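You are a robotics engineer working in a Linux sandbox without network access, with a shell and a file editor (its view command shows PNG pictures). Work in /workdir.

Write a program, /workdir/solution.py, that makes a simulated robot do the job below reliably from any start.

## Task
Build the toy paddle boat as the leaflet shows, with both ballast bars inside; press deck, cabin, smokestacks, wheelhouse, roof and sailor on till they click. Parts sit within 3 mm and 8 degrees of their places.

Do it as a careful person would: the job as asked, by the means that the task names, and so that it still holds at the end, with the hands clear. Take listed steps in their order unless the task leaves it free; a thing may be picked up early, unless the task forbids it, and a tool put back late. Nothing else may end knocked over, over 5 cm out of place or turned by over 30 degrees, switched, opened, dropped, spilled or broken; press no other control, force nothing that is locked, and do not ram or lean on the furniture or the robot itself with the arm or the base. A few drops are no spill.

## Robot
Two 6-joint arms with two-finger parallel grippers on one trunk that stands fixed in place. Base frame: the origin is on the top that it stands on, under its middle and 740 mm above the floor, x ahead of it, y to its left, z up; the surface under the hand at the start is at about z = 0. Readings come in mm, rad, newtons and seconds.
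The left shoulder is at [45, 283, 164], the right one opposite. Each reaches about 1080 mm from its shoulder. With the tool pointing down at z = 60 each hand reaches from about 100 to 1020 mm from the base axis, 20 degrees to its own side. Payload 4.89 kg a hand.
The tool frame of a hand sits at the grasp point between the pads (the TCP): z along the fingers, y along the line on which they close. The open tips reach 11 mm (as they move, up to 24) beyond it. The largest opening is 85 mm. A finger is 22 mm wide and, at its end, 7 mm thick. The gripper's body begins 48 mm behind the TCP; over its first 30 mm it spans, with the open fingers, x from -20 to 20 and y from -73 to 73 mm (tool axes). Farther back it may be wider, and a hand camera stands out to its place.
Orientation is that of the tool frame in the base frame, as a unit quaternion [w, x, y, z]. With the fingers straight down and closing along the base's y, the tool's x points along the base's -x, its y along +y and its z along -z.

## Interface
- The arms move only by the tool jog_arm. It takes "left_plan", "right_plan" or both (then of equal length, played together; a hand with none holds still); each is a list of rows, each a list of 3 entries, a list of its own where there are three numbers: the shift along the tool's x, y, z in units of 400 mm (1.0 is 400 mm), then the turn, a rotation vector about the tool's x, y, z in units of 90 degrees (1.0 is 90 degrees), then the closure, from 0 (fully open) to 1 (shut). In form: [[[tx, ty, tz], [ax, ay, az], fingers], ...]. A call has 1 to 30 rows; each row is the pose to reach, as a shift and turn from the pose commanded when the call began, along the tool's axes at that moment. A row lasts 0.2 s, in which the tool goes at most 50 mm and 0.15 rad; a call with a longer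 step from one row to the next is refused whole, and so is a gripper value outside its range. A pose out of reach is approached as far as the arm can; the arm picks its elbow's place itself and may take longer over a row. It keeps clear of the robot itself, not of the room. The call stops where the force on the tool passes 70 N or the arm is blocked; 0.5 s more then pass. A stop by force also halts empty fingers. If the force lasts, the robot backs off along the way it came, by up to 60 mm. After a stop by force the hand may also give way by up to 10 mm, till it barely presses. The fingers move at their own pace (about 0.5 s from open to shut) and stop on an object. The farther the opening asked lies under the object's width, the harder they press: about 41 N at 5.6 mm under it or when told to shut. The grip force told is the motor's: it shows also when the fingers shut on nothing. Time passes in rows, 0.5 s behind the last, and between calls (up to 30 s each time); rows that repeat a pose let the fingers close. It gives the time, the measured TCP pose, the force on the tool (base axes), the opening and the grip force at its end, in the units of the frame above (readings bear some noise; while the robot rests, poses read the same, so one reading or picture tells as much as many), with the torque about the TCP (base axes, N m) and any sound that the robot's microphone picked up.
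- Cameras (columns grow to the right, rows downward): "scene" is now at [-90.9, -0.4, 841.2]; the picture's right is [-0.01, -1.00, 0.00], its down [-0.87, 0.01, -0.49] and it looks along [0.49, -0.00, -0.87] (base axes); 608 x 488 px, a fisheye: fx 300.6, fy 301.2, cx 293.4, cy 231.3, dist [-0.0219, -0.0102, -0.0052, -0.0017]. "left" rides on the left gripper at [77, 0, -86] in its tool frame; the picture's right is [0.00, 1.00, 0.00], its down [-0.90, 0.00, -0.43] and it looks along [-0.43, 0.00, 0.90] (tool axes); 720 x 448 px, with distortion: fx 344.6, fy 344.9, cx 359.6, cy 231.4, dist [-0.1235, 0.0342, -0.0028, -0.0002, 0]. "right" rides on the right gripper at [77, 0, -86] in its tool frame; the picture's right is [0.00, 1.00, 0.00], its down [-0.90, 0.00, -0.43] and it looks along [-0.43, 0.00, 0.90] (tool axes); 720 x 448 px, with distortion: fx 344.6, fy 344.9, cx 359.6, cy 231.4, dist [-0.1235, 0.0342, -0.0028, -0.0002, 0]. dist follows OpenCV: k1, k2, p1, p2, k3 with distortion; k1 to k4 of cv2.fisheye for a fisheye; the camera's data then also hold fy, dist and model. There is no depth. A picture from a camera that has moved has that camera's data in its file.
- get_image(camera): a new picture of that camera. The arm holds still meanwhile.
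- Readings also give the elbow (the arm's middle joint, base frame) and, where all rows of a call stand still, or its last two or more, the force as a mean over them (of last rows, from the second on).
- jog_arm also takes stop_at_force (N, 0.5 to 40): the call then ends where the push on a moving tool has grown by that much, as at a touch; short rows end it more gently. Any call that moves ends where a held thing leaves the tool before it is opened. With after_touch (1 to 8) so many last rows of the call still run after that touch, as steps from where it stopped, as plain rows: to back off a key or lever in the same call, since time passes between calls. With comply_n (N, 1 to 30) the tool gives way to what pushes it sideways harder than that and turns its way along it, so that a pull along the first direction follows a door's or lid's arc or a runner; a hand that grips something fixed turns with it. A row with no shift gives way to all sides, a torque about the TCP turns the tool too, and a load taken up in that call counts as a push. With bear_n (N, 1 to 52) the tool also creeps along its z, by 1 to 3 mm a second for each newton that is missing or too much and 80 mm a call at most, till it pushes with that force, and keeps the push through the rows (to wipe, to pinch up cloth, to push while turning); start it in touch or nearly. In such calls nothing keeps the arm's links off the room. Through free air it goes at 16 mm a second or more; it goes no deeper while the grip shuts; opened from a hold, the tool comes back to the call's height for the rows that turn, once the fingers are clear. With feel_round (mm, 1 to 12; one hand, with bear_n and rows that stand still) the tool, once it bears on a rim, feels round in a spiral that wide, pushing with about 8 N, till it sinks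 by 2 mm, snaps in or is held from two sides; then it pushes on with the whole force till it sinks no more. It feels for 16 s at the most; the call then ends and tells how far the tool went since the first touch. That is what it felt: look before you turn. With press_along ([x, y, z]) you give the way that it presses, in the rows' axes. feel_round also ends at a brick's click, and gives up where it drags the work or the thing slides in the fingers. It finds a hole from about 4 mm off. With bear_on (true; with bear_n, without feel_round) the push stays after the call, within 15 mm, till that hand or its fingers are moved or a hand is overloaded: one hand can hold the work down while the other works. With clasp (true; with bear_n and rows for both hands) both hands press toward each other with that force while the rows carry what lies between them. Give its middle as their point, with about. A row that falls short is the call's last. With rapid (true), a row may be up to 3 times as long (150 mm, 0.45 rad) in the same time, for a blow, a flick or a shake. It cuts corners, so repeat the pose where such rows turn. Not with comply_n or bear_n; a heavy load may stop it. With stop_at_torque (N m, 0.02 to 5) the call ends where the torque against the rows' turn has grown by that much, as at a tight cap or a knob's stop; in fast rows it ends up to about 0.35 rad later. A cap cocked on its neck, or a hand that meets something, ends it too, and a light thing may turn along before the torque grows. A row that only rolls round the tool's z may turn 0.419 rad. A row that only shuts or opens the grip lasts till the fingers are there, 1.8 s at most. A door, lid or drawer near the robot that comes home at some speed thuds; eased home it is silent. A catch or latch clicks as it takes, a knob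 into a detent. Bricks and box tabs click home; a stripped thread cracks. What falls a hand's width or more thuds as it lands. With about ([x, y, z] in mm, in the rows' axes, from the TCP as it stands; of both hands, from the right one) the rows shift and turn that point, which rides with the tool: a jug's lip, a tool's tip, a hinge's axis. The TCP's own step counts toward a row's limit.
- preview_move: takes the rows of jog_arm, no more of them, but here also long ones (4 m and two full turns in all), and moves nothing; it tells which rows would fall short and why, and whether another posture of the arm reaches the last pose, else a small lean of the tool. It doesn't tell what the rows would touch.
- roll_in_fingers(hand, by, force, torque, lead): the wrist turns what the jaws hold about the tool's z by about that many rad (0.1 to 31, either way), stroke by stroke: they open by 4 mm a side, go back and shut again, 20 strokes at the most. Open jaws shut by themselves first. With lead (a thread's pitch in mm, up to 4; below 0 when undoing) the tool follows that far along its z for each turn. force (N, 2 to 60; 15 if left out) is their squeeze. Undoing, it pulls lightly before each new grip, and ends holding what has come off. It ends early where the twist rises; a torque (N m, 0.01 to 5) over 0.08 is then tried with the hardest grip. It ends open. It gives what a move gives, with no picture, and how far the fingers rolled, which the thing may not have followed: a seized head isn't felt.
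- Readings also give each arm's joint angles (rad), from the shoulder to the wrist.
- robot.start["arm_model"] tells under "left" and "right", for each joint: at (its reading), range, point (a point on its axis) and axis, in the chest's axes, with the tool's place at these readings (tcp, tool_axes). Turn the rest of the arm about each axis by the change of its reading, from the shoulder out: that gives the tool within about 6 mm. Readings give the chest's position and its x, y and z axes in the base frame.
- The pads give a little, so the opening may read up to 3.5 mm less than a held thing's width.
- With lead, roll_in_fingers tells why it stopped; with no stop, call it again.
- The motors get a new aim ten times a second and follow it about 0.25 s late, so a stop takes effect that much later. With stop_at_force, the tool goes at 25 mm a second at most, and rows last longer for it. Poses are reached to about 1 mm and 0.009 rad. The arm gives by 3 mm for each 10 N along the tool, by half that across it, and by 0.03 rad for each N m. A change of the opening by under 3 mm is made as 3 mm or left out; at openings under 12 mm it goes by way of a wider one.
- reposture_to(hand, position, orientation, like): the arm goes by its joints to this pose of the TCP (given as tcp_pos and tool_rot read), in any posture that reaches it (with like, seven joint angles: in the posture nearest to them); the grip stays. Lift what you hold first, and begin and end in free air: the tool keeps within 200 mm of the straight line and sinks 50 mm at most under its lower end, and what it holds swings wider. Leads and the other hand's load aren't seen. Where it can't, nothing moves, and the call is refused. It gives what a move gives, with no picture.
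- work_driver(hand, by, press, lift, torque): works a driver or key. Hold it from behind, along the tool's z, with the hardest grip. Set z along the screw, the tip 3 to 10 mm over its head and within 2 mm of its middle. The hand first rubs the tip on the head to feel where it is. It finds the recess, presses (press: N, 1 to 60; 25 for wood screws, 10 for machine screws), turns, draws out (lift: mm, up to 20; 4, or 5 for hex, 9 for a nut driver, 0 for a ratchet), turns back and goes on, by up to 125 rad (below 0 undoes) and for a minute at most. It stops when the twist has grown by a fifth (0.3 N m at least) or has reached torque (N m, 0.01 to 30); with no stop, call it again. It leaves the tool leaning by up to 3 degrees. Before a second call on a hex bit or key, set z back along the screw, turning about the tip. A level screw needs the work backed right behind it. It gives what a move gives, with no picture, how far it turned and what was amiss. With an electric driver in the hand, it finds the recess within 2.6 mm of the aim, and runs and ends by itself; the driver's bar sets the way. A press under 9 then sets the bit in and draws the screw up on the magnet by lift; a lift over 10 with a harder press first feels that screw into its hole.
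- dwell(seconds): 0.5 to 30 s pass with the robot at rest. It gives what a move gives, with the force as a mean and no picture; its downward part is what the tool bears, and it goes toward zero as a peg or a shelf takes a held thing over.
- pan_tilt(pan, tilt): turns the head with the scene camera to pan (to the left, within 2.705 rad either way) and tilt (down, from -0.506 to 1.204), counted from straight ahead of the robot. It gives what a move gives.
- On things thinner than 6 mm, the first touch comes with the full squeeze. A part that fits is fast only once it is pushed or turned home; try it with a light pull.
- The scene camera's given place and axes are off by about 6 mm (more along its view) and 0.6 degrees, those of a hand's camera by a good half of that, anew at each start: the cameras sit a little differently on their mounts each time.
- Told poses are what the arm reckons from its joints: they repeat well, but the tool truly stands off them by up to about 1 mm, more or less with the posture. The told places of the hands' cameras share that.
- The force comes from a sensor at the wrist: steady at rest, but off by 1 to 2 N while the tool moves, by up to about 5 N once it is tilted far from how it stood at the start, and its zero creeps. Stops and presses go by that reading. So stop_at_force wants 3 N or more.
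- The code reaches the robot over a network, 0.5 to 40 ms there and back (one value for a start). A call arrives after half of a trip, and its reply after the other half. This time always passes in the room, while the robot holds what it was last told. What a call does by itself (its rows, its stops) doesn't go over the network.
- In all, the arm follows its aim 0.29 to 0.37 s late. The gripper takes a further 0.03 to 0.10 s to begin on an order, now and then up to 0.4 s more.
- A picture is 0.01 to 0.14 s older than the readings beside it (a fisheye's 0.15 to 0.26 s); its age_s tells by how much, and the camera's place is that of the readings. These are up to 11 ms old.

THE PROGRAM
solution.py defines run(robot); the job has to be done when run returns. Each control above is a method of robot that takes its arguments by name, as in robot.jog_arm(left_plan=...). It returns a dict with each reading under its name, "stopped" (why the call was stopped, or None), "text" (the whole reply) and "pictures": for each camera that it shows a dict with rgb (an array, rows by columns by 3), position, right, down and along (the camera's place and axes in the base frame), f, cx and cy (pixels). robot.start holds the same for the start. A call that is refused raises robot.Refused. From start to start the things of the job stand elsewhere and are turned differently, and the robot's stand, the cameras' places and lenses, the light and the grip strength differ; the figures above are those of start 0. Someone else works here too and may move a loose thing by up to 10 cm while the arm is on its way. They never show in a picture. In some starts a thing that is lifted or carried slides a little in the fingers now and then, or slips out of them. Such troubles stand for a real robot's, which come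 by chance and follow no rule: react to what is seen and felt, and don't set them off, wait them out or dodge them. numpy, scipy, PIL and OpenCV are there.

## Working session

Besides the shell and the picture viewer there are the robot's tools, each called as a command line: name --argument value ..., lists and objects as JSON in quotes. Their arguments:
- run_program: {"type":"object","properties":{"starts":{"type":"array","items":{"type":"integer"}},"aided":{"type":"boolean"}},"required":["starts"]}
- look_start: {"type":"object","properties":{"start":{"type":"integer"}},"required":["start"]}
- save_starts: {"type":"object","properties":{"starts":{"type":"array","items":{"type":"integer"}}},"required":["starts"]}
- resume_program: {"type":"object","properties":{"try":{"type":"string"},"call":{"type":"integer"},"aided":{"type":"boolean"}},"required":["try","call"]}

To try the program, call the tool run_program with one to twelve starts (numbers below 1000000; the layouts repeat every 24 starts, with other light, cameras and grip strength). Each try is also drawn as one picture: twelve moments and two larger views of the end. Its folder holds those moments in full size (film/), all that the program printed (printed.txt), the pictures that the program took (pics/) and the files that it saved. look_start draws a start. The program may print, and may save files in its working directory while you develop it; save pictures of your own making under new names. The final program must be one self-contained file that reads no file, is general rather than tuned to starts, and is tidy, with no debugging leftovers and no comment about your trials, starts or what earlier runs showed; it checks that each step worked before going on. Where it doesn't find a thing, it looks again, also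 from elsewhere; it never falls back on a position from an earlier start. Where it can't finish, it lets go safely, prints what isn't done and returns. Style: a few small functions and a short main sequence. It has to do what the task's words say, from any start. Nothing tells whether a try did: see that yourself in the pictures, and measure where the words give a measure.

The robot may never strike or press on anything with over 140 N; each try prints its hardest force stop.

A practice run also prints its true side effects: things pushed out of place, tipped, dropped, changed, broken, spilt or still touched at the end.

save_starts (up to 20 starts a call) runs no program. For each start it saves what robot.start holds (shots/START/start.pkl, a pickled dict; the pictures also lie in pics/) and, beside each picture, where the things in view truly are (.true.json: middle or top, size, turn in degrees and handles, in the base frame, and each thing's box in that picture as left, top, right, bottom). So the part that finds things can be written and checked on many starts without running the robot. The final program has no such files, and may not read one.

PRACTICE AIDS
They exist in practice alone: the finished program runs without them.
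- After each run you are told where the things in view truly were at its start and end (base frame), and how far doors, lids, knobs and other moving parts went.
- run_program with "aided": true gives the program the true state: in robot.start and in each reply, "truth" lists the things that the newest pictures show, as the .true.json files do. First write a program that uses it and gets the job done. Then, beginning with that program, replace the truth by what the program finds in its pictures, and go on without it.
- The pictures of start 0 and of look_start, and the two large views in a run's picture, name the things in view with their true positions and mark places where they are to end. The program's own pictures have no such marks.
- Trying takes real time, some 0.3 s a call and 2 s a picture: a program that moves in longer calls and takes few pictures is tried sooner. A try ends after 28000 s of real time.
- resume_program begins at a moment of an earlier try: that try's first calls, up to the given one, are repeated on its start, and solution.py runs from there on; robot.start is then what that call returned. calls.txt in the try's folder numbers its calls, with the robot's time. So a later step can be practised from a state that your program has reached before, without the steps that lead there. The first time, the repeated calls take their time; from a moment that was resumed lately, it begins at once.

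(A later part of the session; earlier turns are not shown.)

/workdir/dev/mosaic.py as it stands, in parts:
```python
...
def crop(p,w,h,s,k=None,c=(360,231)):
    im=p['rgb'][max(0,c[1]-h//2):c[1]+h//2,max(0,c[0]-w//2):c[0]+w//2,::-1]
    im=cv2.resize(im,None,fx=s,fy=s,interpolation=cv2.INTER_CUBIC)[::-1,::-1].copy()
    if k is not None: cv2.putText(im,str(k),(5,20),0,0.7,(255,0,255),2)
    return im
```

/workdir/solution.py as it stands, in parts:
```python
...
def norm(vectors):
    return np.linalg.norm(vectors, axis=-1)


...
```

run_program --starts '[161,162,163,164,165,166,167,168,169,170,171,172]'

```text
start 161: the program ran to its end; ended at 1226 s after 555 calls; force stops 0; side effects: none; picture: runs/047_start161/film.png
truly, at the start (base frame, mm): steel ballast bar middle [657.0, -293.0, 16.0], turned -35.0 degrees; steel ballast bar middle [638.0, -86.0, 16.0], turned -13.0 degrees; paddle wheel middle [660.0, -380.0, 28.0], turned 90.0 degrees; toy life ring middle [635.0, -199.0, 14.0], turned -10.0 degrees; boat mast middle [685.0, -65.0, 42.0], turned 90.0 degrees; boat deck middle [515.0, -329.0, 22.0], turned 90.0 degrees; boat cabin middle [616.0, 233.0, 26.0], turned -164.0 degrees; boat smokestack middle [659.0, 50.0, 17.0], turned -91.0 degrees; boat smokestack middle [574.0, 140.0, 17.0], turned -178.0 degrees; boat wheelhouse middle [595.0, 90.0, 25.0], turned 90.0 degrees; wheelhouse roof middle [533.0, 248.0, 10.0], turned -66.0 degrees; toy sailor middle [708.0, -128.0, 17.0], turned -151.0 degrees; paddle boat work board middle [600.0, -110.0, 13.0], turned 90.0 degrees; paddle boat hull middle [560.0, -89.0, 25.0], turned 90.0 degrees; paddle boat leaflet middle [283.0, -90.0, 133.0], turned 85.0 degrees
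truly, at the end (base frame, mm): paddle wheel middle [560.0, -190.0, 33.0], turned 90.0 degrees; toy life ring middle [561.0, -38.0, 50.0], turned 5.0 degrees; boat deck middle [561.0, -67.0, 49.0], turned 90.0 degrees; boat cabin middle [561.0, -94.0, 63.0], turned 90.0 degrees; boat smokestack middle [572.0, -116.0, 93.0], turned 57.0 degrees; boat smokestack middle [549.0, -116.0, 93.0], turned -123.0 degrees; boat wheelhouse middle [561.0, -75.0, 89.0], turned 90.0 degrees; wheelhouse roof middle [561.0, -75.0, 103.0], turned -90.0 degrees; toy sailor middle [561.0, -145.0, 64.0], turned -122.0 degrees
Setback: the ballast bar slipped out of the fingers.

start 162: the program ran to its end; ended at 1141 s after 527 calls; force stops 0; side effects: none; picture: runs/047_start162/film.png
truly, at the start (base frame, mm): steel ballast bar middle [645.0, -257.0, 16.0], turned 104.0 degrees; steel ballast bar middle [660.0, -145.0, 16.0], turned -20.0 degrees; paddle wheel middle [660.0, -380.0, 28.0], turned 90.0 degrees; toy life ring middle [598.0, -246.0, 14.0], turned 53.0 degrees; boat mast middle [685.0, -65.0, 42.0], turned 90.0 degrees; boat deck middle [515.0, -329.0, 22.0], turned 90.0 degrees; boat cabin middle [736.0, 228.0, 25.0], turned -178.0 degrees; boat smokestack middle [630.0, 37.0, 17.0], turned -9.0 degrees; boat smokestack middle [536.0, 185.0, 17.0], turned -109.0 degrees; boat wheelhouse middle [752.0, 17.0, 21.0], turned -116.0 degrees; wheelhouse roof middle [686.0, 101.0, 14.0], turned 103.0 degrees; toy sailor middle [785.0, -166.0, 9.0], turned 179.0 degrees; paddle boat leaflet middle [305.0, -124.0, 133.0], turned 93.0 degrees; paddle boat hull middle [560.0, -89.0, 25.0], turned 90.0 degrees; paddle boat work board middle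 [600.0, -110.0, 13.0], turned 90.0 degrees
truly, at the end (base frame, mm): paddle wheel middle [560.0, -190.0, 33.0], turned 90.0 degrees; toy life ring middle [561.0, -38.0, 50.0], turned 73.0 degrees; boat mast middle [561.0, -8.0, 78.0], turned 93.0 degrees; boat deck middle [561.0, -67.0, 49.0], turned 90.0 degrees; boat cabin middle [561.0, -94.0, 63.0], turned 90.0 degrees; boat smokestack middle [572.0, -116.0, 93.0], turned 63.0 degrees; boat smokestack middle [549.0, -116.0, 93.0], turned -145.0 degrees; boat wheelhouse middle [561.0, -75.0, 89.0], turned -90.0 degrees; wheelhouse roof middle [561.0, -75.0, 103.0], turned 90.0 degrees; toy sailor middle [560.0, -145.0, 64.0], turned -35.0 degrees

start 163: the program ran to its end; ended at 1306 s after 568 calls; force stops 0; side effects: none; picture: runs/047_start163/film.png
truly, at the start (base frame, mm): steel ballast bar middle [680.0, -189.0, 16.0], turned 117.0 degrees; steel ballast bar middle [658.0, -251.0, 16.0], turned -13.0 degrees; paddle wheel middle [660.0, -380.0, 28.0], turned 90.0 degrees; toy life ring middle [632.0, -104.0, 14.0], turned -164.0 degrees; boat mast middle [685.0, -65.0, 42.0], turned 90.0 degrees; boat deck middle [515.0, -329.0, 22.0], turned 90.0 degrees; boat cabin middle [515.0, 203.0, 27.0], turned -56.0 degrees; boat smokestack middle [678.0, 36.0, 17.0], turned -63.0 degrees; boat smokestack middle [692.0, 192.0, 17.0], turned -143.0 degrees; boat wheelhouse middle [569.0, 72.0, 25.0], turned 16.0 degrees; wheelhouse roof middle [681.0, 243.0, 10.0], turned -20.0 degrees; toy sailor middle [634.0, -59.0, 18.0], turned 170.0 degrees; paddle boat work board middle [600.0, -110.0, 13.0], turned 90.0 degrees; paddle boat hull middle [560.0, -89.0, 25.0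], turned 90.0 degrees; paddle boat leaflet middle [282.0, -119.0, 133.0], turned 85.0 degrees
truly, at the end (base frame, mm): paddle wheel middle [561.0, -190.0, 33.0], turned 90.0 degrees; toy life ring middle [561.0, -38.0, 50.0], turned -117.0 degrees; boat mast middle [561.0, -8.0, 78.0], turned 100.0 degrees; boat deck middle [561.0, -67.0, 49.0], turned 90.0 degrees; boat cabin middle [561.0, -94.0, 63.0], turned 90.0 degrees; boat smokestack middle [549.0, -116.0, 93.0], turned 106.0 degrees; boat smokestack middle [572.0, -116.0, 93.0], turned 42.0 degrees; boat wheelhouse middle [561.0, -75.0, 89.0], turned 90.0 degrees; wheelhouse roof middle [561.0, -75.0, 103.0], turned 0.0 degrees; toy sailor middle [561.0, -145.0, 64.0], turned -116.0 degrees
Setback: the cabin slipped out of the fingers.

start 164: the program ran to its end; ended at 1117 s after 502 calls; force stops 0; side effects: none; picture: runs/047_start164/film.png
truly, at the start (base frame, mm): steel ballast bar middle [249.0, -102.0, 16.0], turned 24.0 degrees; steel ballast bar middle [382.0, -10.0, 16.0], turned 56.0 degrees; paddle wheel middle [198.0, -241.0, 28.0], turned 45.0 degrees; toy life ring middle [373.0, -100.0, 14.0], turned 111.0 degrees; boat mast middle [438.0, -35.0, 42.0], turned 45.0 degrees; boat deck middle [99.0, -156.0, 22.0], turned 45.0 degrees; boat cabin middle [459.0, 262.0, 27.0], turned 24.0 degrees; boat smokestack middle [508.0, 54.0, 17.0], turned -11.0 degrees; boat smokestack middle [644.0, 70.0, 13.0], turned -39.0 degrees; boat wheelhouse middle [488.0, -94.0, 20.0], turned -38.0 degrees; wheelhouse roof middle [629.0, 198.0, 12.0], turned 157.0 degrees; toy sailor middle [446.0, 17.0, 18.0], turned -4.0 degrees; paddle boat leaflet middle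 [192.0, 244.0, 133.0], turned 44.0 degrees; paddle boat hull middle [333.0, 36.0, 25.0], turned 45.0 degrees
truly, at the end (base frame, mm): steel ballast bar middle [316.0, 19.0, 20.0], turned 45.0 degrees; paddle wheel middle [265.0, -32.0, 33.0], turned 45.0 degrees; toy life ring middle [372.0, 75.0, 50.0], turned 136.0 degrees; boat mast middle [394.0, 96.0, 78.0], turned 59.0 degrees; boat deck middle [352.0, 55.0, 49.0], turned 44.0 degrees; boat cabin middle [332.0, 36.0, 63.0], turned 45.0 degrees; boat smokestack middle [309.0, 28.0, 93.0], turned 138.0 degrees; boat smokestack middle [325.0, 12.0, 93.0], turned 65.0 degrees; boat wheelhouse middle [346.0, 49.0, 89.0], turned -135.0 degrees; wheelhouse roof middle [346.0, 49.0, 103.0], turned 135.0 degrees; toy sailor middle [296.0, 0.0, 64.0], turned -161.0 degrees

start 165: the program ran to its end; ended at 1080 s after 508 calls; force stops 0; side effects: none; picture: runs/047_start165/film.png
truly, at the start (base frame, mm): steel ballast bar middle [246.0, -116.0, 16.0], turned -85.0 degrees; steel ballast bar middle [325.0, -102.0, 16.0], turned 28.0 degrees; paddle wheel middle [198.0, -241.0, 28.0], turned 45.0 degrees; toy life ring middle [272.0, -167.0, 14.0], turned -175.0 degrees; boat mast middle [438.0, -35.0, 42.0], turned 45.0 degrees; boat deck middle [132.0, -102.0, 22.0], turned 45.0 degrees; boat cabin middle [445.0, 251.0, 27.0], turned 118.0 degrees; boat smokestack middle [402.0, -96.0, 17.0], turned 15.0 degrees; boat smokestack middle [615.0, 140.0, 17.0], turned -166.0 degrees; boat wheelhouse middle [436.0, 33.0, 25.0], turned -27.0 degrees; wheelhouse roof middle [586.0, 226.0, 14.0], turned 61.0 degrees; toy sailor middle [559.0, 35.0, 18.0], turned 92.0 degrees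; paddle boat hull middle [333.0, 36.0, 25.0], turned 45.0 degrees; paddle boat leaflet middle [178.0, 236.0, 133.0], turned 39.0 degrees; paddle boat work board middle [346.0, -7.0, 13.0], turned 45.0 degrees
truly, at the end (base frame, mm): steel ballast bar middle [358.0, 61.0, 20.0], turned -135.0 degrees; steel ballast bar middle [316.0, 19.0, 20.0], turned 45.0 degrees; paddle wheel middle [265.0, -33.0, 33.0], turned 46.0 degrees; toy life ring middle [371.0, 76.0, 50.0], turned 157.0 degrees; boat mast middle [393.0, 97.0, 78.0], turned 55.0 degrees; boat deck middle [351.0, 55.0, 49.0], turned 45.0 degrees; boat cabin middle [332.0, 36.0, 63.0], turned 45.0 degrees; boat smokestack middle [309.0, 28.0, 93.0], turned 154.0 degrees; boat smokestack middle [325.0, 12.0, 93.0], turned -34.0 degrees; boat wheelhouse middle [346.0, 50.0, 89.0], turned 45.0 degrees; wheelhouse roof middle [346.0, 50.0, 103.0], turned 45.0 degrees; toy sailor middle [296.0, 0.0, 64.0], turned -159.0 degrees

start 166: the program ran to its end; ended at 1213 s after 537 calls; force stops 0; side effects: none; picture: runs/047_start166/film.png
truly, at the start (base frame, mm): steel ballast bar middle [381.0, -18.0, 16.0], turned 162.0 degrees; steel ballast bar middle [400.0, -78.0, 16.0], turned -151.0 degrees; paddle wheel middle [523.0, -156.0, 28.0], turned 135.0 degrees; toy life ring middle [340.0, 46.0, 14.0], turned 87.0 degrees; boat mast middle [318.0, 85.0, 42.0], turned 135.0 degrees; boat deck middle [385.0, -222.0, 22.0], turned 135.0 degrees; boat cabin middle [21.0, 158.0, 27.0], turned -34.0 degrees; boat smokestack middle [278.0, 228.0, 12.0], turned 92.0 degrees; boat smokestack middle [85.0, 103.0, 17.0], turned 38.0 degrees; boat wheelhouse middle [358.0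, 136.0, 22.0], turned 86.0 degrees; wheelhouse roof middle [139.0, 215.0, 14.0], turned -124.0 degrees; toy sailor middle [264.0, 65.0, 18.0], turned 100.0 degrees; paddle boat work board middle [290.0, -7.0, 13.0], turned 135.0 degrees; paddle boat hull middle [246.0, -20.0, 25.0], turned 135.0 degrees; paddle boat leaflet middle [160.0, -244.0, 133.0], turned 134.0 degrees
truly, at the end (base frame, mm): paddle wheel middle [317.0, -91.0, 33.0], turned 135.0 degrees; toy life ring middle [210.0, 16.0, 50.0], turned -58.0 degrees; boat mast middle [188.0, 37.0, 78.0], turned 120.0 degrees; boat deck middle [230.0, -5.0, 49.0], turned 135.0 degrees; boat cabin middle [249.0, -24.0, 63.0], turned 135.0 degrees; boat smokestack middle [256.0, -47.0, 93.0], turned -52.0 degrees; boat smokestack middle [273.0, -31.0, 93.0], turned 71.0 degrees; boat wheelhouse middle [235.0, -10.0, 89.0], turned 135.0 degrees; wheelhouse roof middle [235.0, -10.0, 103.0], turned -135.0 degrees; toy sailor middle [285.0, -60.0, 64.0], turned -56.0 degrees
Setback: the fingers met something on their way to the smokestack.

start 167: the program ran to its end; ended at 1310 s after 588 calls; force stops 0; side effects: none; picture: runs/047_start167/film.png
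truly, at the start (base frame, mm): steel ballast bar middle [613.0, -301.0, 16.0], turned 14.0 degrees; steel ballast bar middle [637.0, -219.0, 16.0], turned -132.0 degrees; paddle wheel middle [660.0, -380.0, 28.0], turned 90.0 degrees; toy life ring middle [642.0, -75.0, 14.0], turned -137.0 degrees; boat mast middle [685.0, -65.0, 42.0], turned 90.0 degrees; boat deck middle [515.0, -329.0, 22.0], turned 90.0 degrees; boat cabin middle [475.0, 225.0, 25.0], turned -11.0 degrees; boat smokestack middle [727.0, 93.0, 17.0], turned 169.0 degrees; boat smokestack middle [613.0, 247.0, 8.0], turned -167.0 degrees; boat wheelhouse middle [669.0, 63.0, 25.0], turned -112.0 degrees; wheelhouse roof middle [734.0, 173.0, 14.0], turned -89.0 degrees; toy sailor middle [707.0, 15.0, 18.0], turned -66.0 degrees; paddle boat work board middle [600.0, -110.0, 13.0], turned 90.0 degrees; paddle boat hull middle [560.0, -89.0, 25.0], turned 90.0 degrees
truly, at the end (base frame, mm): paddle wheel middle [560.0, -190.0, 33.0], turned 90.0 degrees; toy life ring middle [561.0, -37.0, 50.0], turned -81.0 degrees; boat mast middle [561.0, -7.0, 78.0], turned 93.0 degrees; boat deck middle [561.0, -67.0, 49.0], turned 90.0 degrees; boat cabin middle [561.0, -94.0, 63.0], turned 90.0 degrees; boat smokestack middle [549.0, -116.0, 93.0], turned -146.0 degrees; boat smokestack middle [572.0, -116.0, 93.0], turned 92.0 degrees; boat wheelhouse middle [561.0, -75.0, 89.0], turned 180.0 degrees; wheelhouse roof middle [561.0, -75.0, 103.0], turned -90.0 degrees; toy sailor middle [561.0, -145.0, 64.0], turned -74.0 degrees
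Setback: the ballast bar slipped out of the fingers.

start 168: the program ran to its end; ended at 1274 s after 568 calls; force stops 0; side effects: none; picture: runs/047_start168/film.png
truly, at the start (base frame, mm): steel ballast bar middle [642.0, -125.0, 16.0], turned -140.0 degrees; steel ballast bar middle [648.0, -190.0, 16.0], turned 100.0 degrees; paddle wheel middle [660.0, -380.0, 28.0], turned 90.0 degrees; toy life ring middle [584.0, -280.0, 14.0], turned -169.0 degrees; boat mast middle [685.0, -65.0, 42.0], turned 90.0 degrees; boat deck middle [515.0, -329.0, 22.0], turned 90.0 degrees; boat cabin middle [753.0, 166.0, 25.0], turned -147.0 degrees; boat smokestack middle [732.0, -139.0, 17.0], turned 54.0 degrees; boat smokestack middle [493.0, 179.0, 17.0], turned 46.0 degrees; boat wheelhouse middle [569.0, 69.0, 25.0], turned -178.0 degrees; wheelhouse roof middle [642.0, 189.0, 14.0], turned -168.0 degrees; toy sailor middle [640.0, -56.0, 17.0], turned -103.0 degrees; paddle boat hull middle [560.0, -89.0, 25.0], turned 90.0 degrees; paddle boat work board middle [600.0, -110.0, 13.0], turned 90.0 degrees; paddle boat leaflet middle [297.0, -71.0, 133.0], turned 82.0 degrees
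truly, at the end (base frame, mm): paddle wheel middle [560.0, -189.0, 33.0], turned 89.0 degrees; toy life ring middle [561.0, -37.0, 50.0], turned 160.0 degrees; boat deck middle [561.0, -66.0, 49.0], turned 90.0 degrees; boat cabin middle [561.0, -93.0, 63.0], turned 90.0 degrees; boat smokestack middle [549.0, -115.0, 93.0], turned -124.0 degrees; boat smokestack middle [572.0, -115.0, 93.0], turned 64.0 degrees; boat wheelhouse middle [561.0, -74.0, 89.0], turned -90.0 degrees; wheelhouse roof middle [561.0, -74.0, 103.0], turned -179.0 degrees; toy sailor middle [561.0, -144.0, 64.0], turned -3.0 degrees
Setback: the sailor has been moved.

start 169: the program ran to its end; ended at 1325 s after 604 calls; force stops 0; side effects: none; picture: runs/047_start169/film.png
truly, at the start (base frame, mm): steel ballast bar middle [657.0, -278.0, 16.0], turned 17.0 degrees; steel ballast bar middle [644.0, -234.0, 16.0], turned 26.0 degrees; paddle wheel middle [660.0, -380.0, 28.0], turned 90.0 degrees; toy life ring middle [657.0, -151.0, 14.0], turned 104.0 degrees; boat mast middle [685.0, -65.0, 42.0], turned 90.0 degrees; boat deck middle [564.0, -411.0, 22.0], turned -91.0 degrees; boat cabin middle [514.0, 216.0, 27.0], turned -12.0 degrees; boat smokestack middle [745.0, 54.0, 15.0], turned 5.0 degrees; boat smokestack middle [579.0, 192.0, 17.0], turned -123.0 degrees; boat wheelhouse middle [643.0, 93.0, 25.0], turned 69.0 degrees; wheelhouse roof middle [724.0, 203.0, 14.0], turned -7.0 degrees; toy sailor middle [729.0, 90.0, 18.0], turned -163.0 degrees; paddle boat hull middle [560.0, -89.0, 25.0], turned 90.0 degrees; paddle boat work board middle [600.0, -110.0, 13.0], turned 90.0 degrees; paddle boat leaflet middle [293.0, -22.0, 133.0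], turned 81.0 degrees
truly, at the end (base frame, mm): paddle wheel middle [561.0, -189.0, 33.0], turned 90.0 degrees; toy life ring middle [561.0, -37.0, 50.0], turned 85.0 degrees; boat mast middle [560.0, -7.0, 78.0], turned 109.0 degrees; boat deck middle [561.0, -66.0, 49.0], turned 90.0 degrees; boat cabin middle [561.0, -93.0, 63.0], turned 90.0 degrees; boat smokestack middle [549.0, -115.0, 93.0], turned 176.0 degrees; boat smokestack middle [572.0, -115.0, 93.0], turned -63.0 degrees; boat wheelhouse middle [561.0, -74.0, 89.0], turned 90.0 degrees; wheelhouse roof middle [561.0, -74.0, 103.0], turned 0.0 degrees; toy sailor middle [561.0, -144.0, 64.0], turned 130.0 degrees
Setback: the paddle wheel slipped out of the fingers.
Setback: the fingers met something on their way to the smokestack.
Setback: the wheelhouse has been moved.

start 170: the program ran to its end; ended at 1032 s after 486 calls; force stops 0; side effects: none; picture: runs/047_start170/film.png
truly, at the start (base frame, mm): steel ballast bar middle [235.0, -88.0, 16.0], turned 23.0 degrees; steel ballast bar middle [281.0, -121.0, 16.0], turned -27.0 degrees; paddle wheel middle [198.0, -170.0, 28.0], turned 45.0 degrees; toy life ring middle [378.0, -30.0, 14.0], turned -74.0 degrees; boat mast middle [438.0, 35.0, 42.0], turned 45.0 degrees; boat deck middle [132.0, -31.0, 22.0], turned 45.0 degrees; boat cabin middle [595.0, 339.0, 23.0], turned -16.0 degrees; boat smokestack middle [479.0, 211.0, 17.0], turned 113.0 degrees; boat smokestack middle [532.0, 273.0, 17.0], turned -2.0 degrees; boat wheelhouse middle [512.0, 175.0, 25.0], turned -154.0 degrees; wheelhouse roof middle [465.0, 354.0, 14.0], turned -134.0 degrees; toy sailor middle [519.0, 56.0, 17.0], turned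 150.0 degrees; paddle boat leaflet middle [154.0, 242.0, 133.0], turned 48.0 degrees; paddle boat hull middle [333.0, 107.0, 25.0], turned 45.0 degrees; paddle boat work board middle [346.0, 64.0, 13.0], turned 45.0 degrees
truly, at the end (base frame, mm): steel ballast bar middle [359.0, 132.0, 20.0], turned 45.0 degrees; paddle wheel middle [265.0, 39.0, 33.0], turned 46.0 degrees; toy life ring middle [373.0, 147.0, 50.0], turned -90.0 degrees; boat mast middle [393.0, 168.0, 78.0], turned 64.0 degrees; boat deck middle [352.0, 126.0, 49.0], turned 45.0 degrees; boat cabin middle [333.0, 107.0, 63.0], turned 45.0 degrees; boat smokestack middle [325.0, 83.0, 93.0], turned -78.0 degrees; boat smokestack middle [309.0, 100.0, 93.0], turned 105.0 degrees; boat wheelhouse middle [346.0, 120.0, 89.0], turned -135.0 degrees; wheelhouse roof middle [346.0, 120.0, 103.0], turned -135.0 degrees; toy sailor middle [297.0, 71.0, 64.0], turned -146.0 degrees

start 171: the program ran to its end; ended at 1236 s after 561 calls; force stops 0; side effects: none; picture: runs/047_start171/film.png
truly, at the start (base frame, mm): steel ballast bar middle [640.0, -262.0, 16.0], turned 168.0 degrees; steel ballast bar middle [627.0, -297.0, 16.0], turned 7.0 degrees; paddle wheel middle [660.0, -380.0, 28.0], turned 90.0 degrees; toy life ring middle [646.0, -149.0, 14.0], turned 36.0 degrees; boat mast middle [685.0, -65.0, 42.0], turned 90.0 degrees; boat deck middle [515.0, -329.0, 22.0], turned 90.0 degrees; boat cabin middle [575.0, 214.0, 27.0], turned -177.0 degrees; boat smokestack middle [709.0, -119.0, 17.0], turned 164.0 degrees; boat smokestack middle [688.0, 180.0, 17.0], turned -78.0 degrees; boat wheelhouse middle [664.0, 51.0, 25.0], turned -84.0 degrees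; wheelhouse roof middle [747.0, 208.0, 12.0], turned 162.0 degrees; toy sailor middle [757.0, -51.0, 12.0], turned -61.0 degrees; paddle boat hull middle [560.0, -89.0, 25.0], turned 90.0 degrees; paddle boat work board middle [600.0, -110.0, 13.0], turned 90.0 degrees; paddle boat leaflet middle [324.0, -112.0, 133.0], turned 87.0 degrees
truly, at the end (base frame, mm): paddle wheel middle [561.0, -190.0, 33.0], turned 90.0 degrees; toy life ring middle [561.0, -36.0, 50.0], turned 60.0 degrees; boat mast middle [561.0, -7.0, 78.0], turned 86.0 degrees; boat deck middle [561.0, -66.0, 49.0], turned 90.0 degrees; boat cabin middle [561.0, -93.0, 63.0], turned 90.0 degrees; boat smokestack middle [572.0, -115.0, 93.0], turned -70.0 degrees; boat smokestack middle [549.0, -115.0, 93.0], turned -144.0 degrees; boat wheelhouse middle [561.0, -74.0, 89.0], turned 0.0 degrees; wheelhouse roof middle [561.0, -74.0, 103.0], turned 90.0 degrees; toy sailor middle [561.0, -144.0, 64.0], turned -79.0 degrees

start 172: the program ran to its end; ended at 1207 s after 547 calls; force stops 0; side effects: none; picture: runs/047_start172/film.png
truly, at the start (base frame, mm): steel ballast bar middle [345.0, -61.0, 16.0], turned 178.0 degrees; steel ballast bar middle [259.0, -150.0, 16.0], turned -26.0 degrees; paddle wheel middle [198.0, -241.0, 28.0], turned 45.0 degrees; toy life ring middle [303.0, -113.0, 14.0], turned -119.0 degrees; boat mast middle [438.0, -35.0, 42.0], turned 45.0 degrees; boat deck middle [132.0, -102.0, 22.0], turned 45.0 degrees; boat cabin middle [624.0, 168.0, 27.0], turned -100.0 degrees; boat smokestack middle [450.0, 5.0, 17.0], turned 100.0 degrees; boat smokestack middle [717.0, 97.0, 8.0], turned 1.0 degrees; boat wheelhouse middle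 [598.0, 24.0, 21.0], turned -120.0 degrees; wheelhouse roof middle [534.0, 292.0, 12.0], turned 164.0 degrees; toy sailor middle [499.0, -40.0, 17.0], turned 144.0 degrees; paddle boat work board middle [346.0, -7.0, 13.0], turned 45.0 degrees; paddle boat hull middle [333.0, 36.0, 25.0], turned 45.0 degrees; paddle boat leaflet middle [201.0, 275.0, 133.0], turned 54.0 degrees
truly, at the end (base frame, mm): paddle wheel middle [264.0, -33.0, 33.0], turned 45.0 degrees; toy life ring middle [372.0, 74.0, 50.0], turned -88.0 degrees; boat mast middle [393.0, 95.0, 78.0], turned 69.0 degrees; boat deck middle [351.0, 54.0, 49.0], turned 45.0 degrees; boat cabin middle [332.0, 35.0, 63.0], turned 45.0 degrees; boat smokestack middle [325.0, 11.0, 93.0], turned 12.0 degrees; boat smokestack middle [309.0, 27.0, 93.0], turned 159.0 degrees; boat wheelhouse middle [346.0, 48.0, 89.0], turned 134.0 degrees; wheelhouse roof middle [346.0, 48.0, 103.0], turned 135.0 degrees; toy sailor middle [296.0, -1.0, 64.0], turned -160.0 degrees
```

```bash
cd /workdir && cmp solution.py v/solution_041.py && cat dev/mos.py && ls runs/047_start161 && ls runs/047_start161/pics | tail -n 4 && ls runs/047_start161/film && head -n 30 runs/047_start161/calls.txt | cut -c1-200
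```

```text
import sys,glob
from PIL import Image,ImageDraw
# mos.py RUN:START first count [cols] [scale]: mosaic of hand pictures
run,s=sys.argv[1].split(':'); fs=sorted(glob.glob(f'/workdir/runs/{int(run):03d}_start{s}/pics/*.png'),key=lambda f:int(f.split('/')[-1].split('_')[0]))
fs=[f for f in fs if 'scene' not in f and '/000_' not in f]
idx=[int(k) for k in sys.argv[2].split(',')] if ',' in sys.argv[2] else list(range(int(sys.argv[2]),int(sys.argv[2])+int(sys.argv[3])))
cols=int(sys.argv[4]) if len(sys.argv)>4 else 3; w=1440//cols; h=w*448//720
im=Image.new('RGB',(1440,h*((len(idx)+cols-1)//cols)))
for n,k in enumerate(idx):
    if k>=len(fs): continue
    t=Image.open(fs[k]).resize((w,h),Image.LANCZOS); ImageDraw.Draw(t).text((3,3),f'{k} '+fs[k].split('/')[-1],fill=(255,0,255)); im.paste(t,(w*(n%cols),h*(n//cols)))
im.save(sys.argv[5] if len(sys.argv)>5 else '/workdir/v/a.png'); print(len(fs),'pictures')
calls.txt
film
film.png
pics
printed.txt
solution.py
599_right.json
599_right.png
603_right.json
603_right.png
00_0s.png
01_51s.png
02_89s.png
03_141s.png
04_216s.png
05_273s.png
06_390s.png
07_483s.png
08_665s.png
09_918s.png
10_1055s.png
11_1226s.png
1 4.3 s jog_arm
2 8.6 s jog_arm
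3 13.1 s jog_arm
4 16.1 s jog_arm
5 17.3 s pan_tilt
6 18.3 s dwell
7 18.3 s get_image
8 28.5 s jog_arm
9 30.2 s jog_arm
10 31.2 s dwell
11 31.3 s get_image
12 39.4 s jog_arm
13 42.3 s jog_arm
14 43.3 s dwell
15 43.3 s get_image
16 50.8 s jog_arm
17 52.9 s jog_arm
18 53.9 s dwell
19 54.0 s get_image
20 61.4 s jog_arm
21 63.7 s jog_arm
22 64.7 s dwell
23 64.8 s get_image
24 72.2 s jog_arm
25 74.5 s jog_arm
26 75.5 s dwell
27 75.5 s get_image
28 83.4 s jog_arm
29 89.4 s jog_arm
30 90.5 s dwell
```

View /workdir/runs/047_start161/film.png

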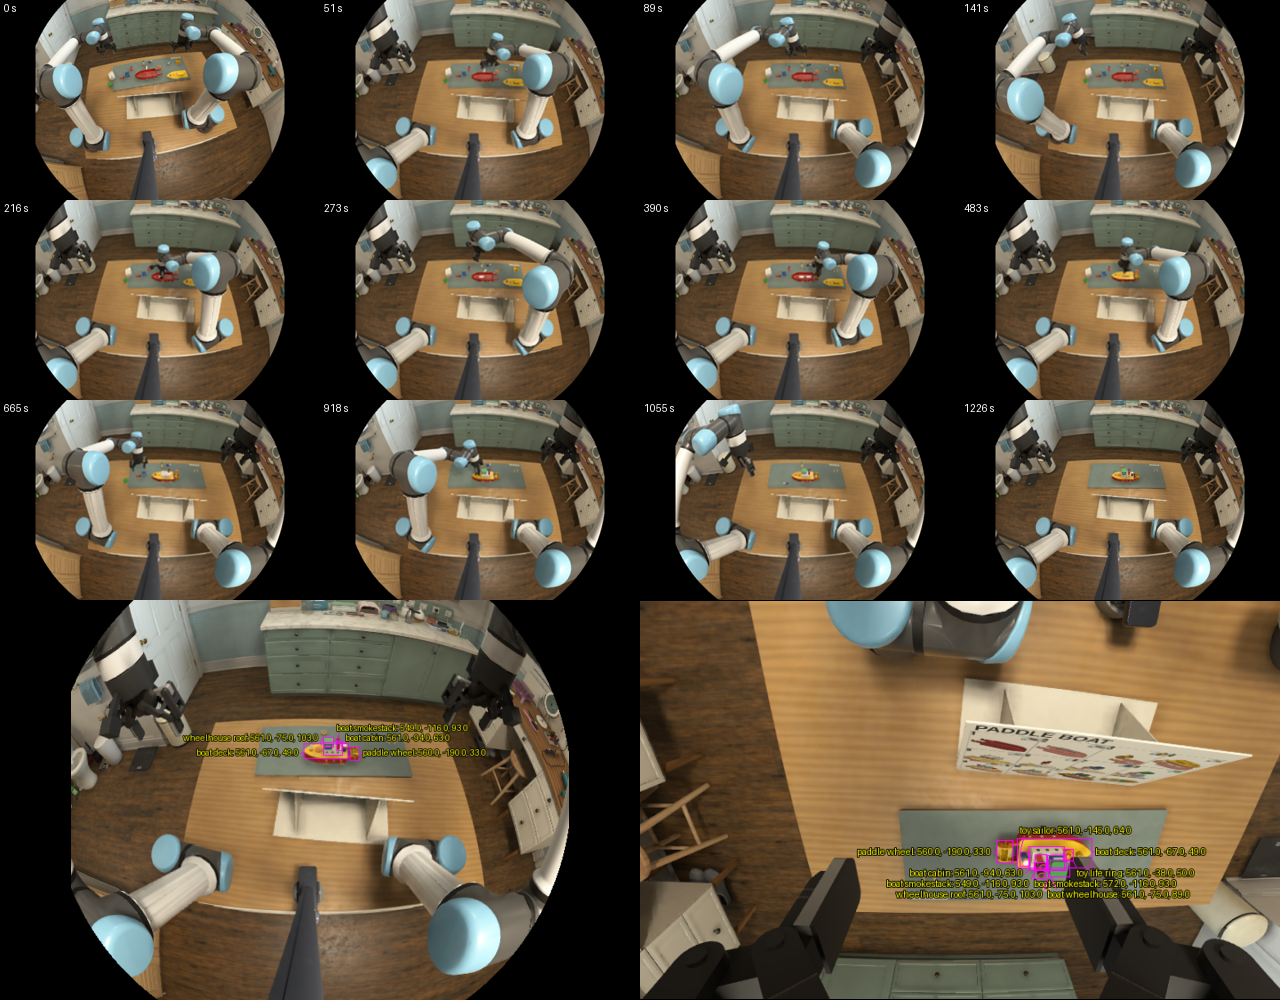

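```bash
cd /workdir && cat > dev/verify.py <<'EOF'
import sys,glob,json,numpy as np
from PIL import Image,ImageDraw
import cv2
run=int(sys.argv[1]); starts=[int(s) for s in sys.argv[2].split(',')]
def pics(s):
    fs=sorted(glob.glob(f'/workdir/runs/{run:03d}_start{s}/pics/*.png'),key=lambda f:int(f.split('/')[-1].split('_')[0]))
    return [f for f in fs if 'scene' not in f and '/000_' not in f]
def red(f):
    im=np.array(Image.open(f).convert('RGB')); h=cv2.cvtColor(im,cv2.COLOR_RGB2HSV)
    m=(((h[...,0]<6)|(h[...,0]>174))&(h[...,1]>130)&(h[...,2]>50)).astype(np.uint8)
    n,l,st,c=cv2.connectedComponentsWithStats(m); k=1+st[1:,4].argmax() if n>1 else 0
    return (st[k,4] if n>1 else 0),c[k]
W,H=360,260
a=Image.new('RGB',(4*W,3*H)); b=Image.new('RGB',(4*W,3*H))
for n,s in enumerate(starts):
    fs=pics(s)
    t=Image.open(fs[-1]).crop((160,20,560,309)).resize((W,H),Image.LANCZOS); ImageDraw.Draw(t).text((3,3),f'{s} '+fs[-1].split('/')[-1],fill=(255,0,255)); a.paste(t,(W*(n%4),H*(n//4)))
    rs=[red(f) for f in fs]
    k=max(i for i,(ar,c) in enumerate(rs) if ar>12000 and i<len(fs)*0.6)
    t=Image.open(fs[k]).crop((50,0,670,448)).resize((W,H),Image.LANCZOS); ImageDraw.Draw(t).text((3,3),f'{s} {k} '+fs[k].split('/')[-1],fill=(255,0,255)); b.paste(t,(W*(n%4),H*(n//4)))
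a.save('/workdir/v/end.png'); b.save('/workdir/v/bars.png')
EOF
python dev/verify.py 47 161,162,163,164,165,166,167,168,169,170,171,172; grep -c "Not done" runs/047_start*/printed.txt
```

```text
runs/047_start161/printed.txt:0
runs/047_start162/printed.txt:0
runs/047_start163/printed.txt:0
runs/047_start164/printed.txt:0
runs/047_start165/printed.txt:0
runs/047_start166/printed.txt:0
runs/047_start167/printed.txt:0
runs/047_start168/printed.txt:0
runs/047_start169/printed.txt:0
runs/047_start170/printed.txt:0
runs/047_start171/printed.txt:0
runs/047_start172/printed.txt:0
```

View /workdir/v/end.png

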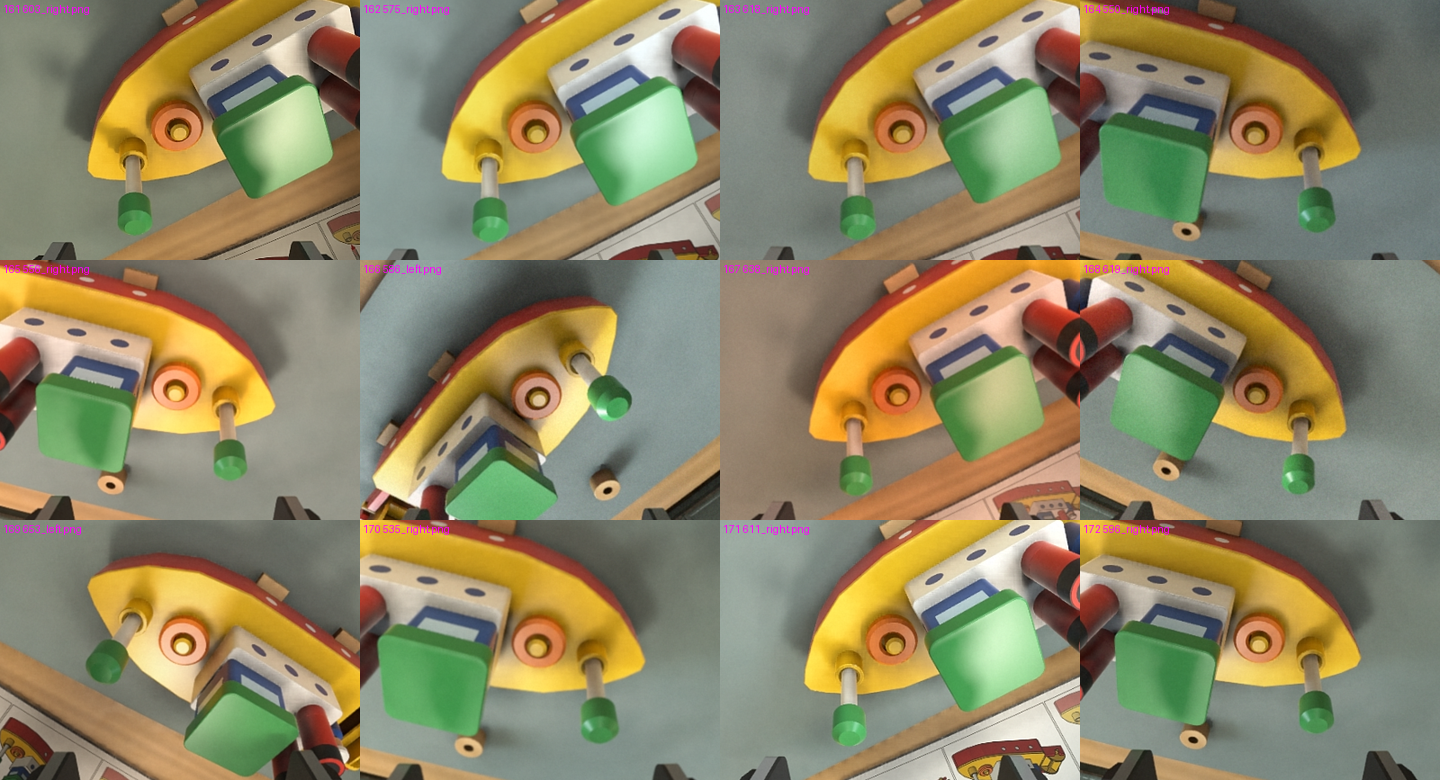

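View /workdir/v/bars.png

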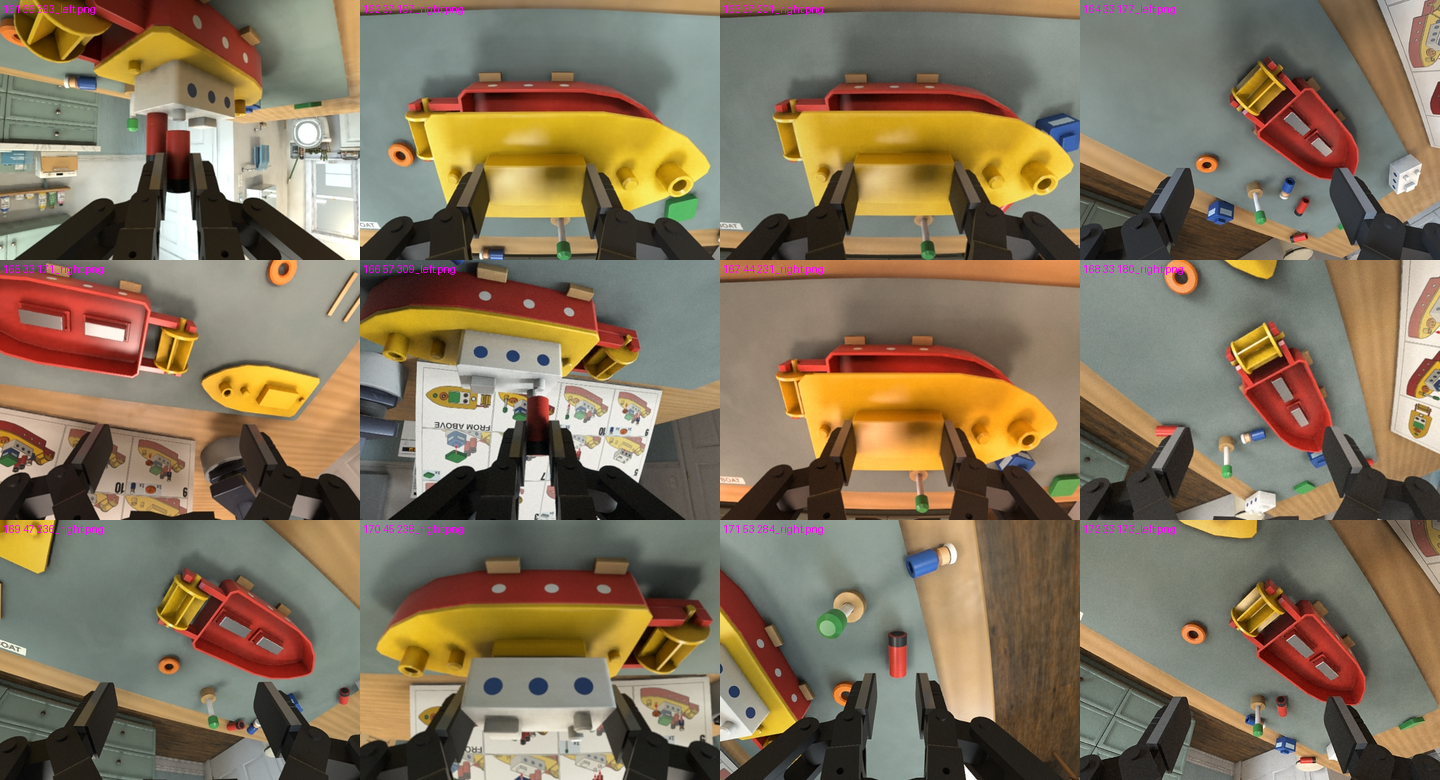

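```bash
cd /workdir && python - <<'EOF'
import glob
from PIL import Image,ImageDraw
def pics(s):
    fs=sorted(glob.glob(f'/workdir/runs/047_start{s}/pics/*.png'),key=lambda f:int(f.split('/')[-1].split('_')[0]))
    return [f for f in fs if 'scene' not in f and '/000_' not in f]
sel={161:(39,40,41),162:(32,33,34),163:(32,33,34),166:(31,32,33),167:(39,40,41),170:(27,28,29),171:(32,33,34)}
W,H=240,200
im=Image.new('RGB',(6*W,4*H)); n=0
for s,ks in sel.items():
    fs=pics(s)
    for k in ks:
        t=Image.open(fs[k]).crop((130,0,610,400)).resize((W,H),Image.LANCZOS); ImageDraw.Draw(t).text((3,3),f'{s} {k}',fill=(255,0,255)); im.paste(t,(W*(n%6),H*(n//6))); n+=1
im.save('v/bars2.png')
EOF
```

```text
(no output)
```

View /workdir/v/bars2.png

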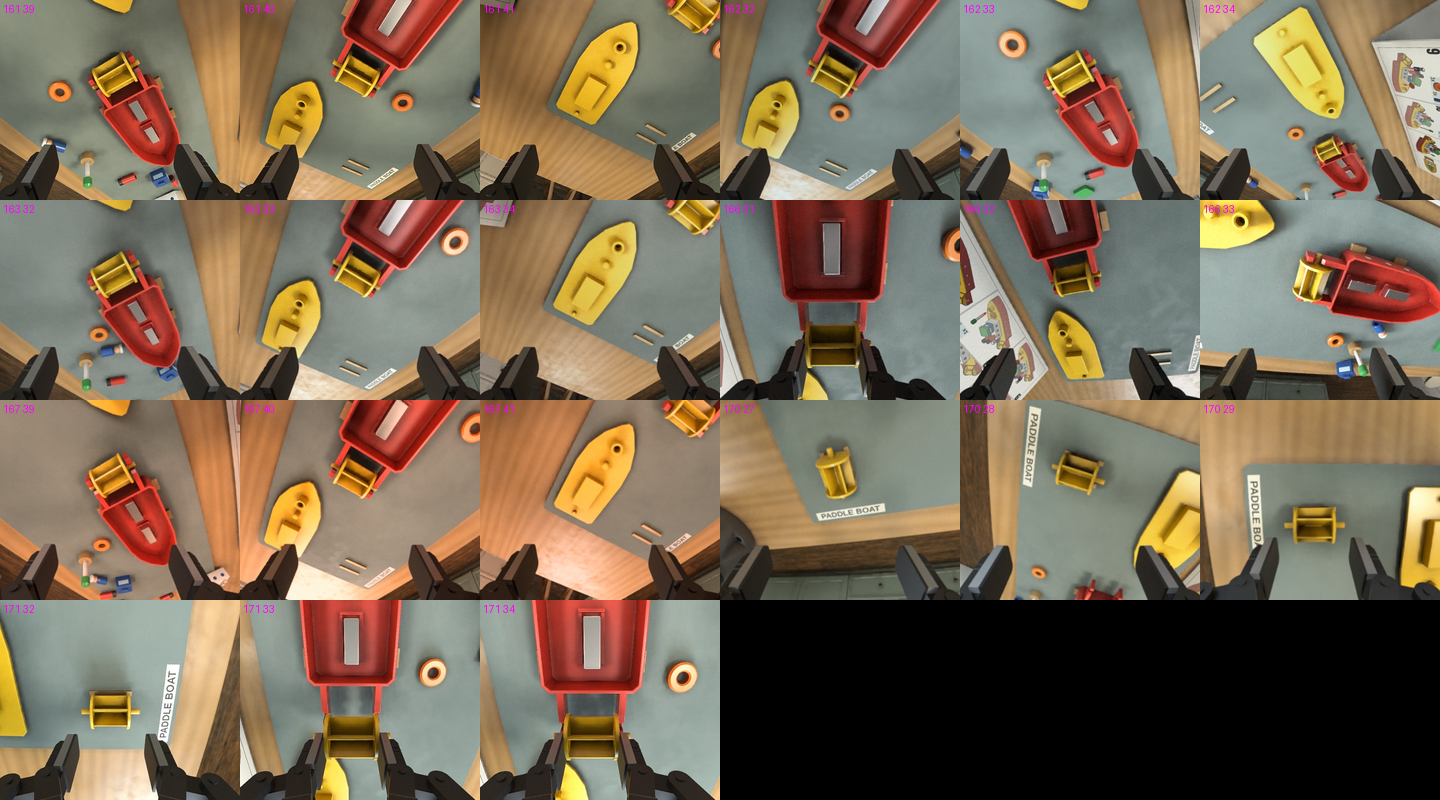

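```bash
cd /workdir && python - <<'EOF'
import glob, numpy as np
from PIL import Image,ImageDraw
def pics(s):
    fs=sorted(glob.glob(f'/workdir/runs/047_start{s}/pics/*.png'),key=lambda f:int(f.split('/')[-1].split('_')[0]))
    return [f for f in fs if 'scene' not in f and '/000_' not in f]
W,H=360,300
im=Image.new('RGB',(4*W,H)); n=0
for s,ks in {170:(32,33),171:(35,36)}.items():
    for k in ks:
        t=Image.open(pics(s)[k]).crop((130,0,610,400)).resize((W,H),Image.LANCZOS); ImageDraw.Draw(t).text((3,3),f'{s} {k}',fill=(255,0,255)); im.paste(t,(W*n,0)); n+=1
im.save('v/bars3.png')
# reported end middles: deck, wheel, ring, mast, cabin, stack, stack, wheelhouse, sailor
E={161:(90,(561,-67),(560,-190),(561,-38),None,(561,-94),(549,-116),(572,-116),(561,-75),(561,-145)),
162:(90,(561,-67),(560,-190),(561,-38),(561,-8),(561,-94),(549,-116),(572,-116),(561,-75),(560,-145)),
163:(90,(561,-67),(561,-190),(561,-38),(561,-8),(561,-94),(549,-116),(572,-116),(561,-75),(561,-145)),
164:(44.5,(352,55),(265,-32),(372,75),(394,96),(332,36),(309,28),(325,12),(346,49),(296,0)),
165:(45,(351,55),(265,-33),(371,76),(393,97),(332,36),(309,28),(325,12),(346,50),(296,0)),
166:(135,(230,-5),(317,-91),(210,16),(188,37),(249,-24),(256,-47),(273,-31),(235,-10),(285,-60)),
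167:(90,(561,-67),(560,-190),(561,-37),(561,-7),(561,-94),(549,-116),(572,-116),(561,-75),(561,-145)),
168:(90,(561,-66),(560,-189),(561,-37),None,(561,-93),(549,-115),(572,-115),(561,-74),(561,-144)),
169:(90,(561,-66),(561,-189),(561,-37),(560,-7),(561,-93),(549,-115),(572,-115),(561,-74),(561,-144)),
170:(45,(352,126),(265,39),(373,147),(393,168),(333,107),(309,100),(325,83),(346,120),(297,71)),
171:(90,(561,-66),(561,-190),(561,-36),(561,-7),(561,-93),(549,-115),(572,-115),(561,-74),(561,-144)),
172:(45,(351,54),(264,-33),(372,74),(393,95),(332,35),(309,27),(325,11),(346,48),(296,-1))}
seats=np.array([(-121.7,0),(30,0),(60,0),(-26,0),(-48,11.5),(-48,-11.5),(-7,0),(-77,0)])-(1,0)
for s,(a,d,*ps) in E.items():
    c,n=np.cos(np.radians(a)),np.sin(np.radians(a)); R=np.array([[c,-n],[n,c]])
    print(s,round(max(np.linalg.norm(np.array(p)-d-R@q) for p,q in zip(ps,seats) if p),1),end='; ')
EOF
cmp solution.py runs/047_start172/solution.py && echo same
```

```text
161 1.0; 162 1.0; 163 0.5; 164 1.1; 165 1.5; 166 0.9; 167 1.0; 168 1.0; 169 1.0; 170 0.8; 171 1.3; 172 0.9; same
```

View /workdir/v/bars3.png

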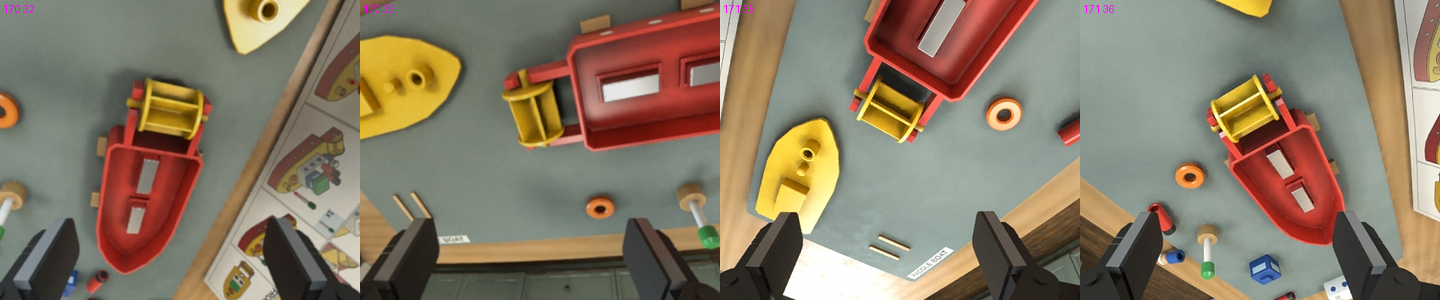

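```bash
cd /workdir && python - <<'EOF'
import glob
from PIL import Image,ImageDraw
W,H=240,200
im=Image.new('RGB',(6*W,3*H))
for r,s in enumerate((146,2474,2762)):
    fs=sorted(glob.glob(f'/workdir/runs/046_start{s}/pics/*.png'),key=lambda f:int(f.split('/')[-1].split('_')[0]))
    fs=[f for f in fs if 'scene' not in f and '/000_' not in f]
    for n,k in enumerate((26,27,28,29,30,-1)):
        t=Image.open(fs[k]).crop((130,0,610,400)).resize((W,H),Image.LANCZOS); ImageDraw.Draw(t).text((3,3),f'{s} {k}',fill=(255,0,255)); im.paste(t,(W*n,H*r))
im.save('v/odd.png')
EOF
```

```text
(no output)
```

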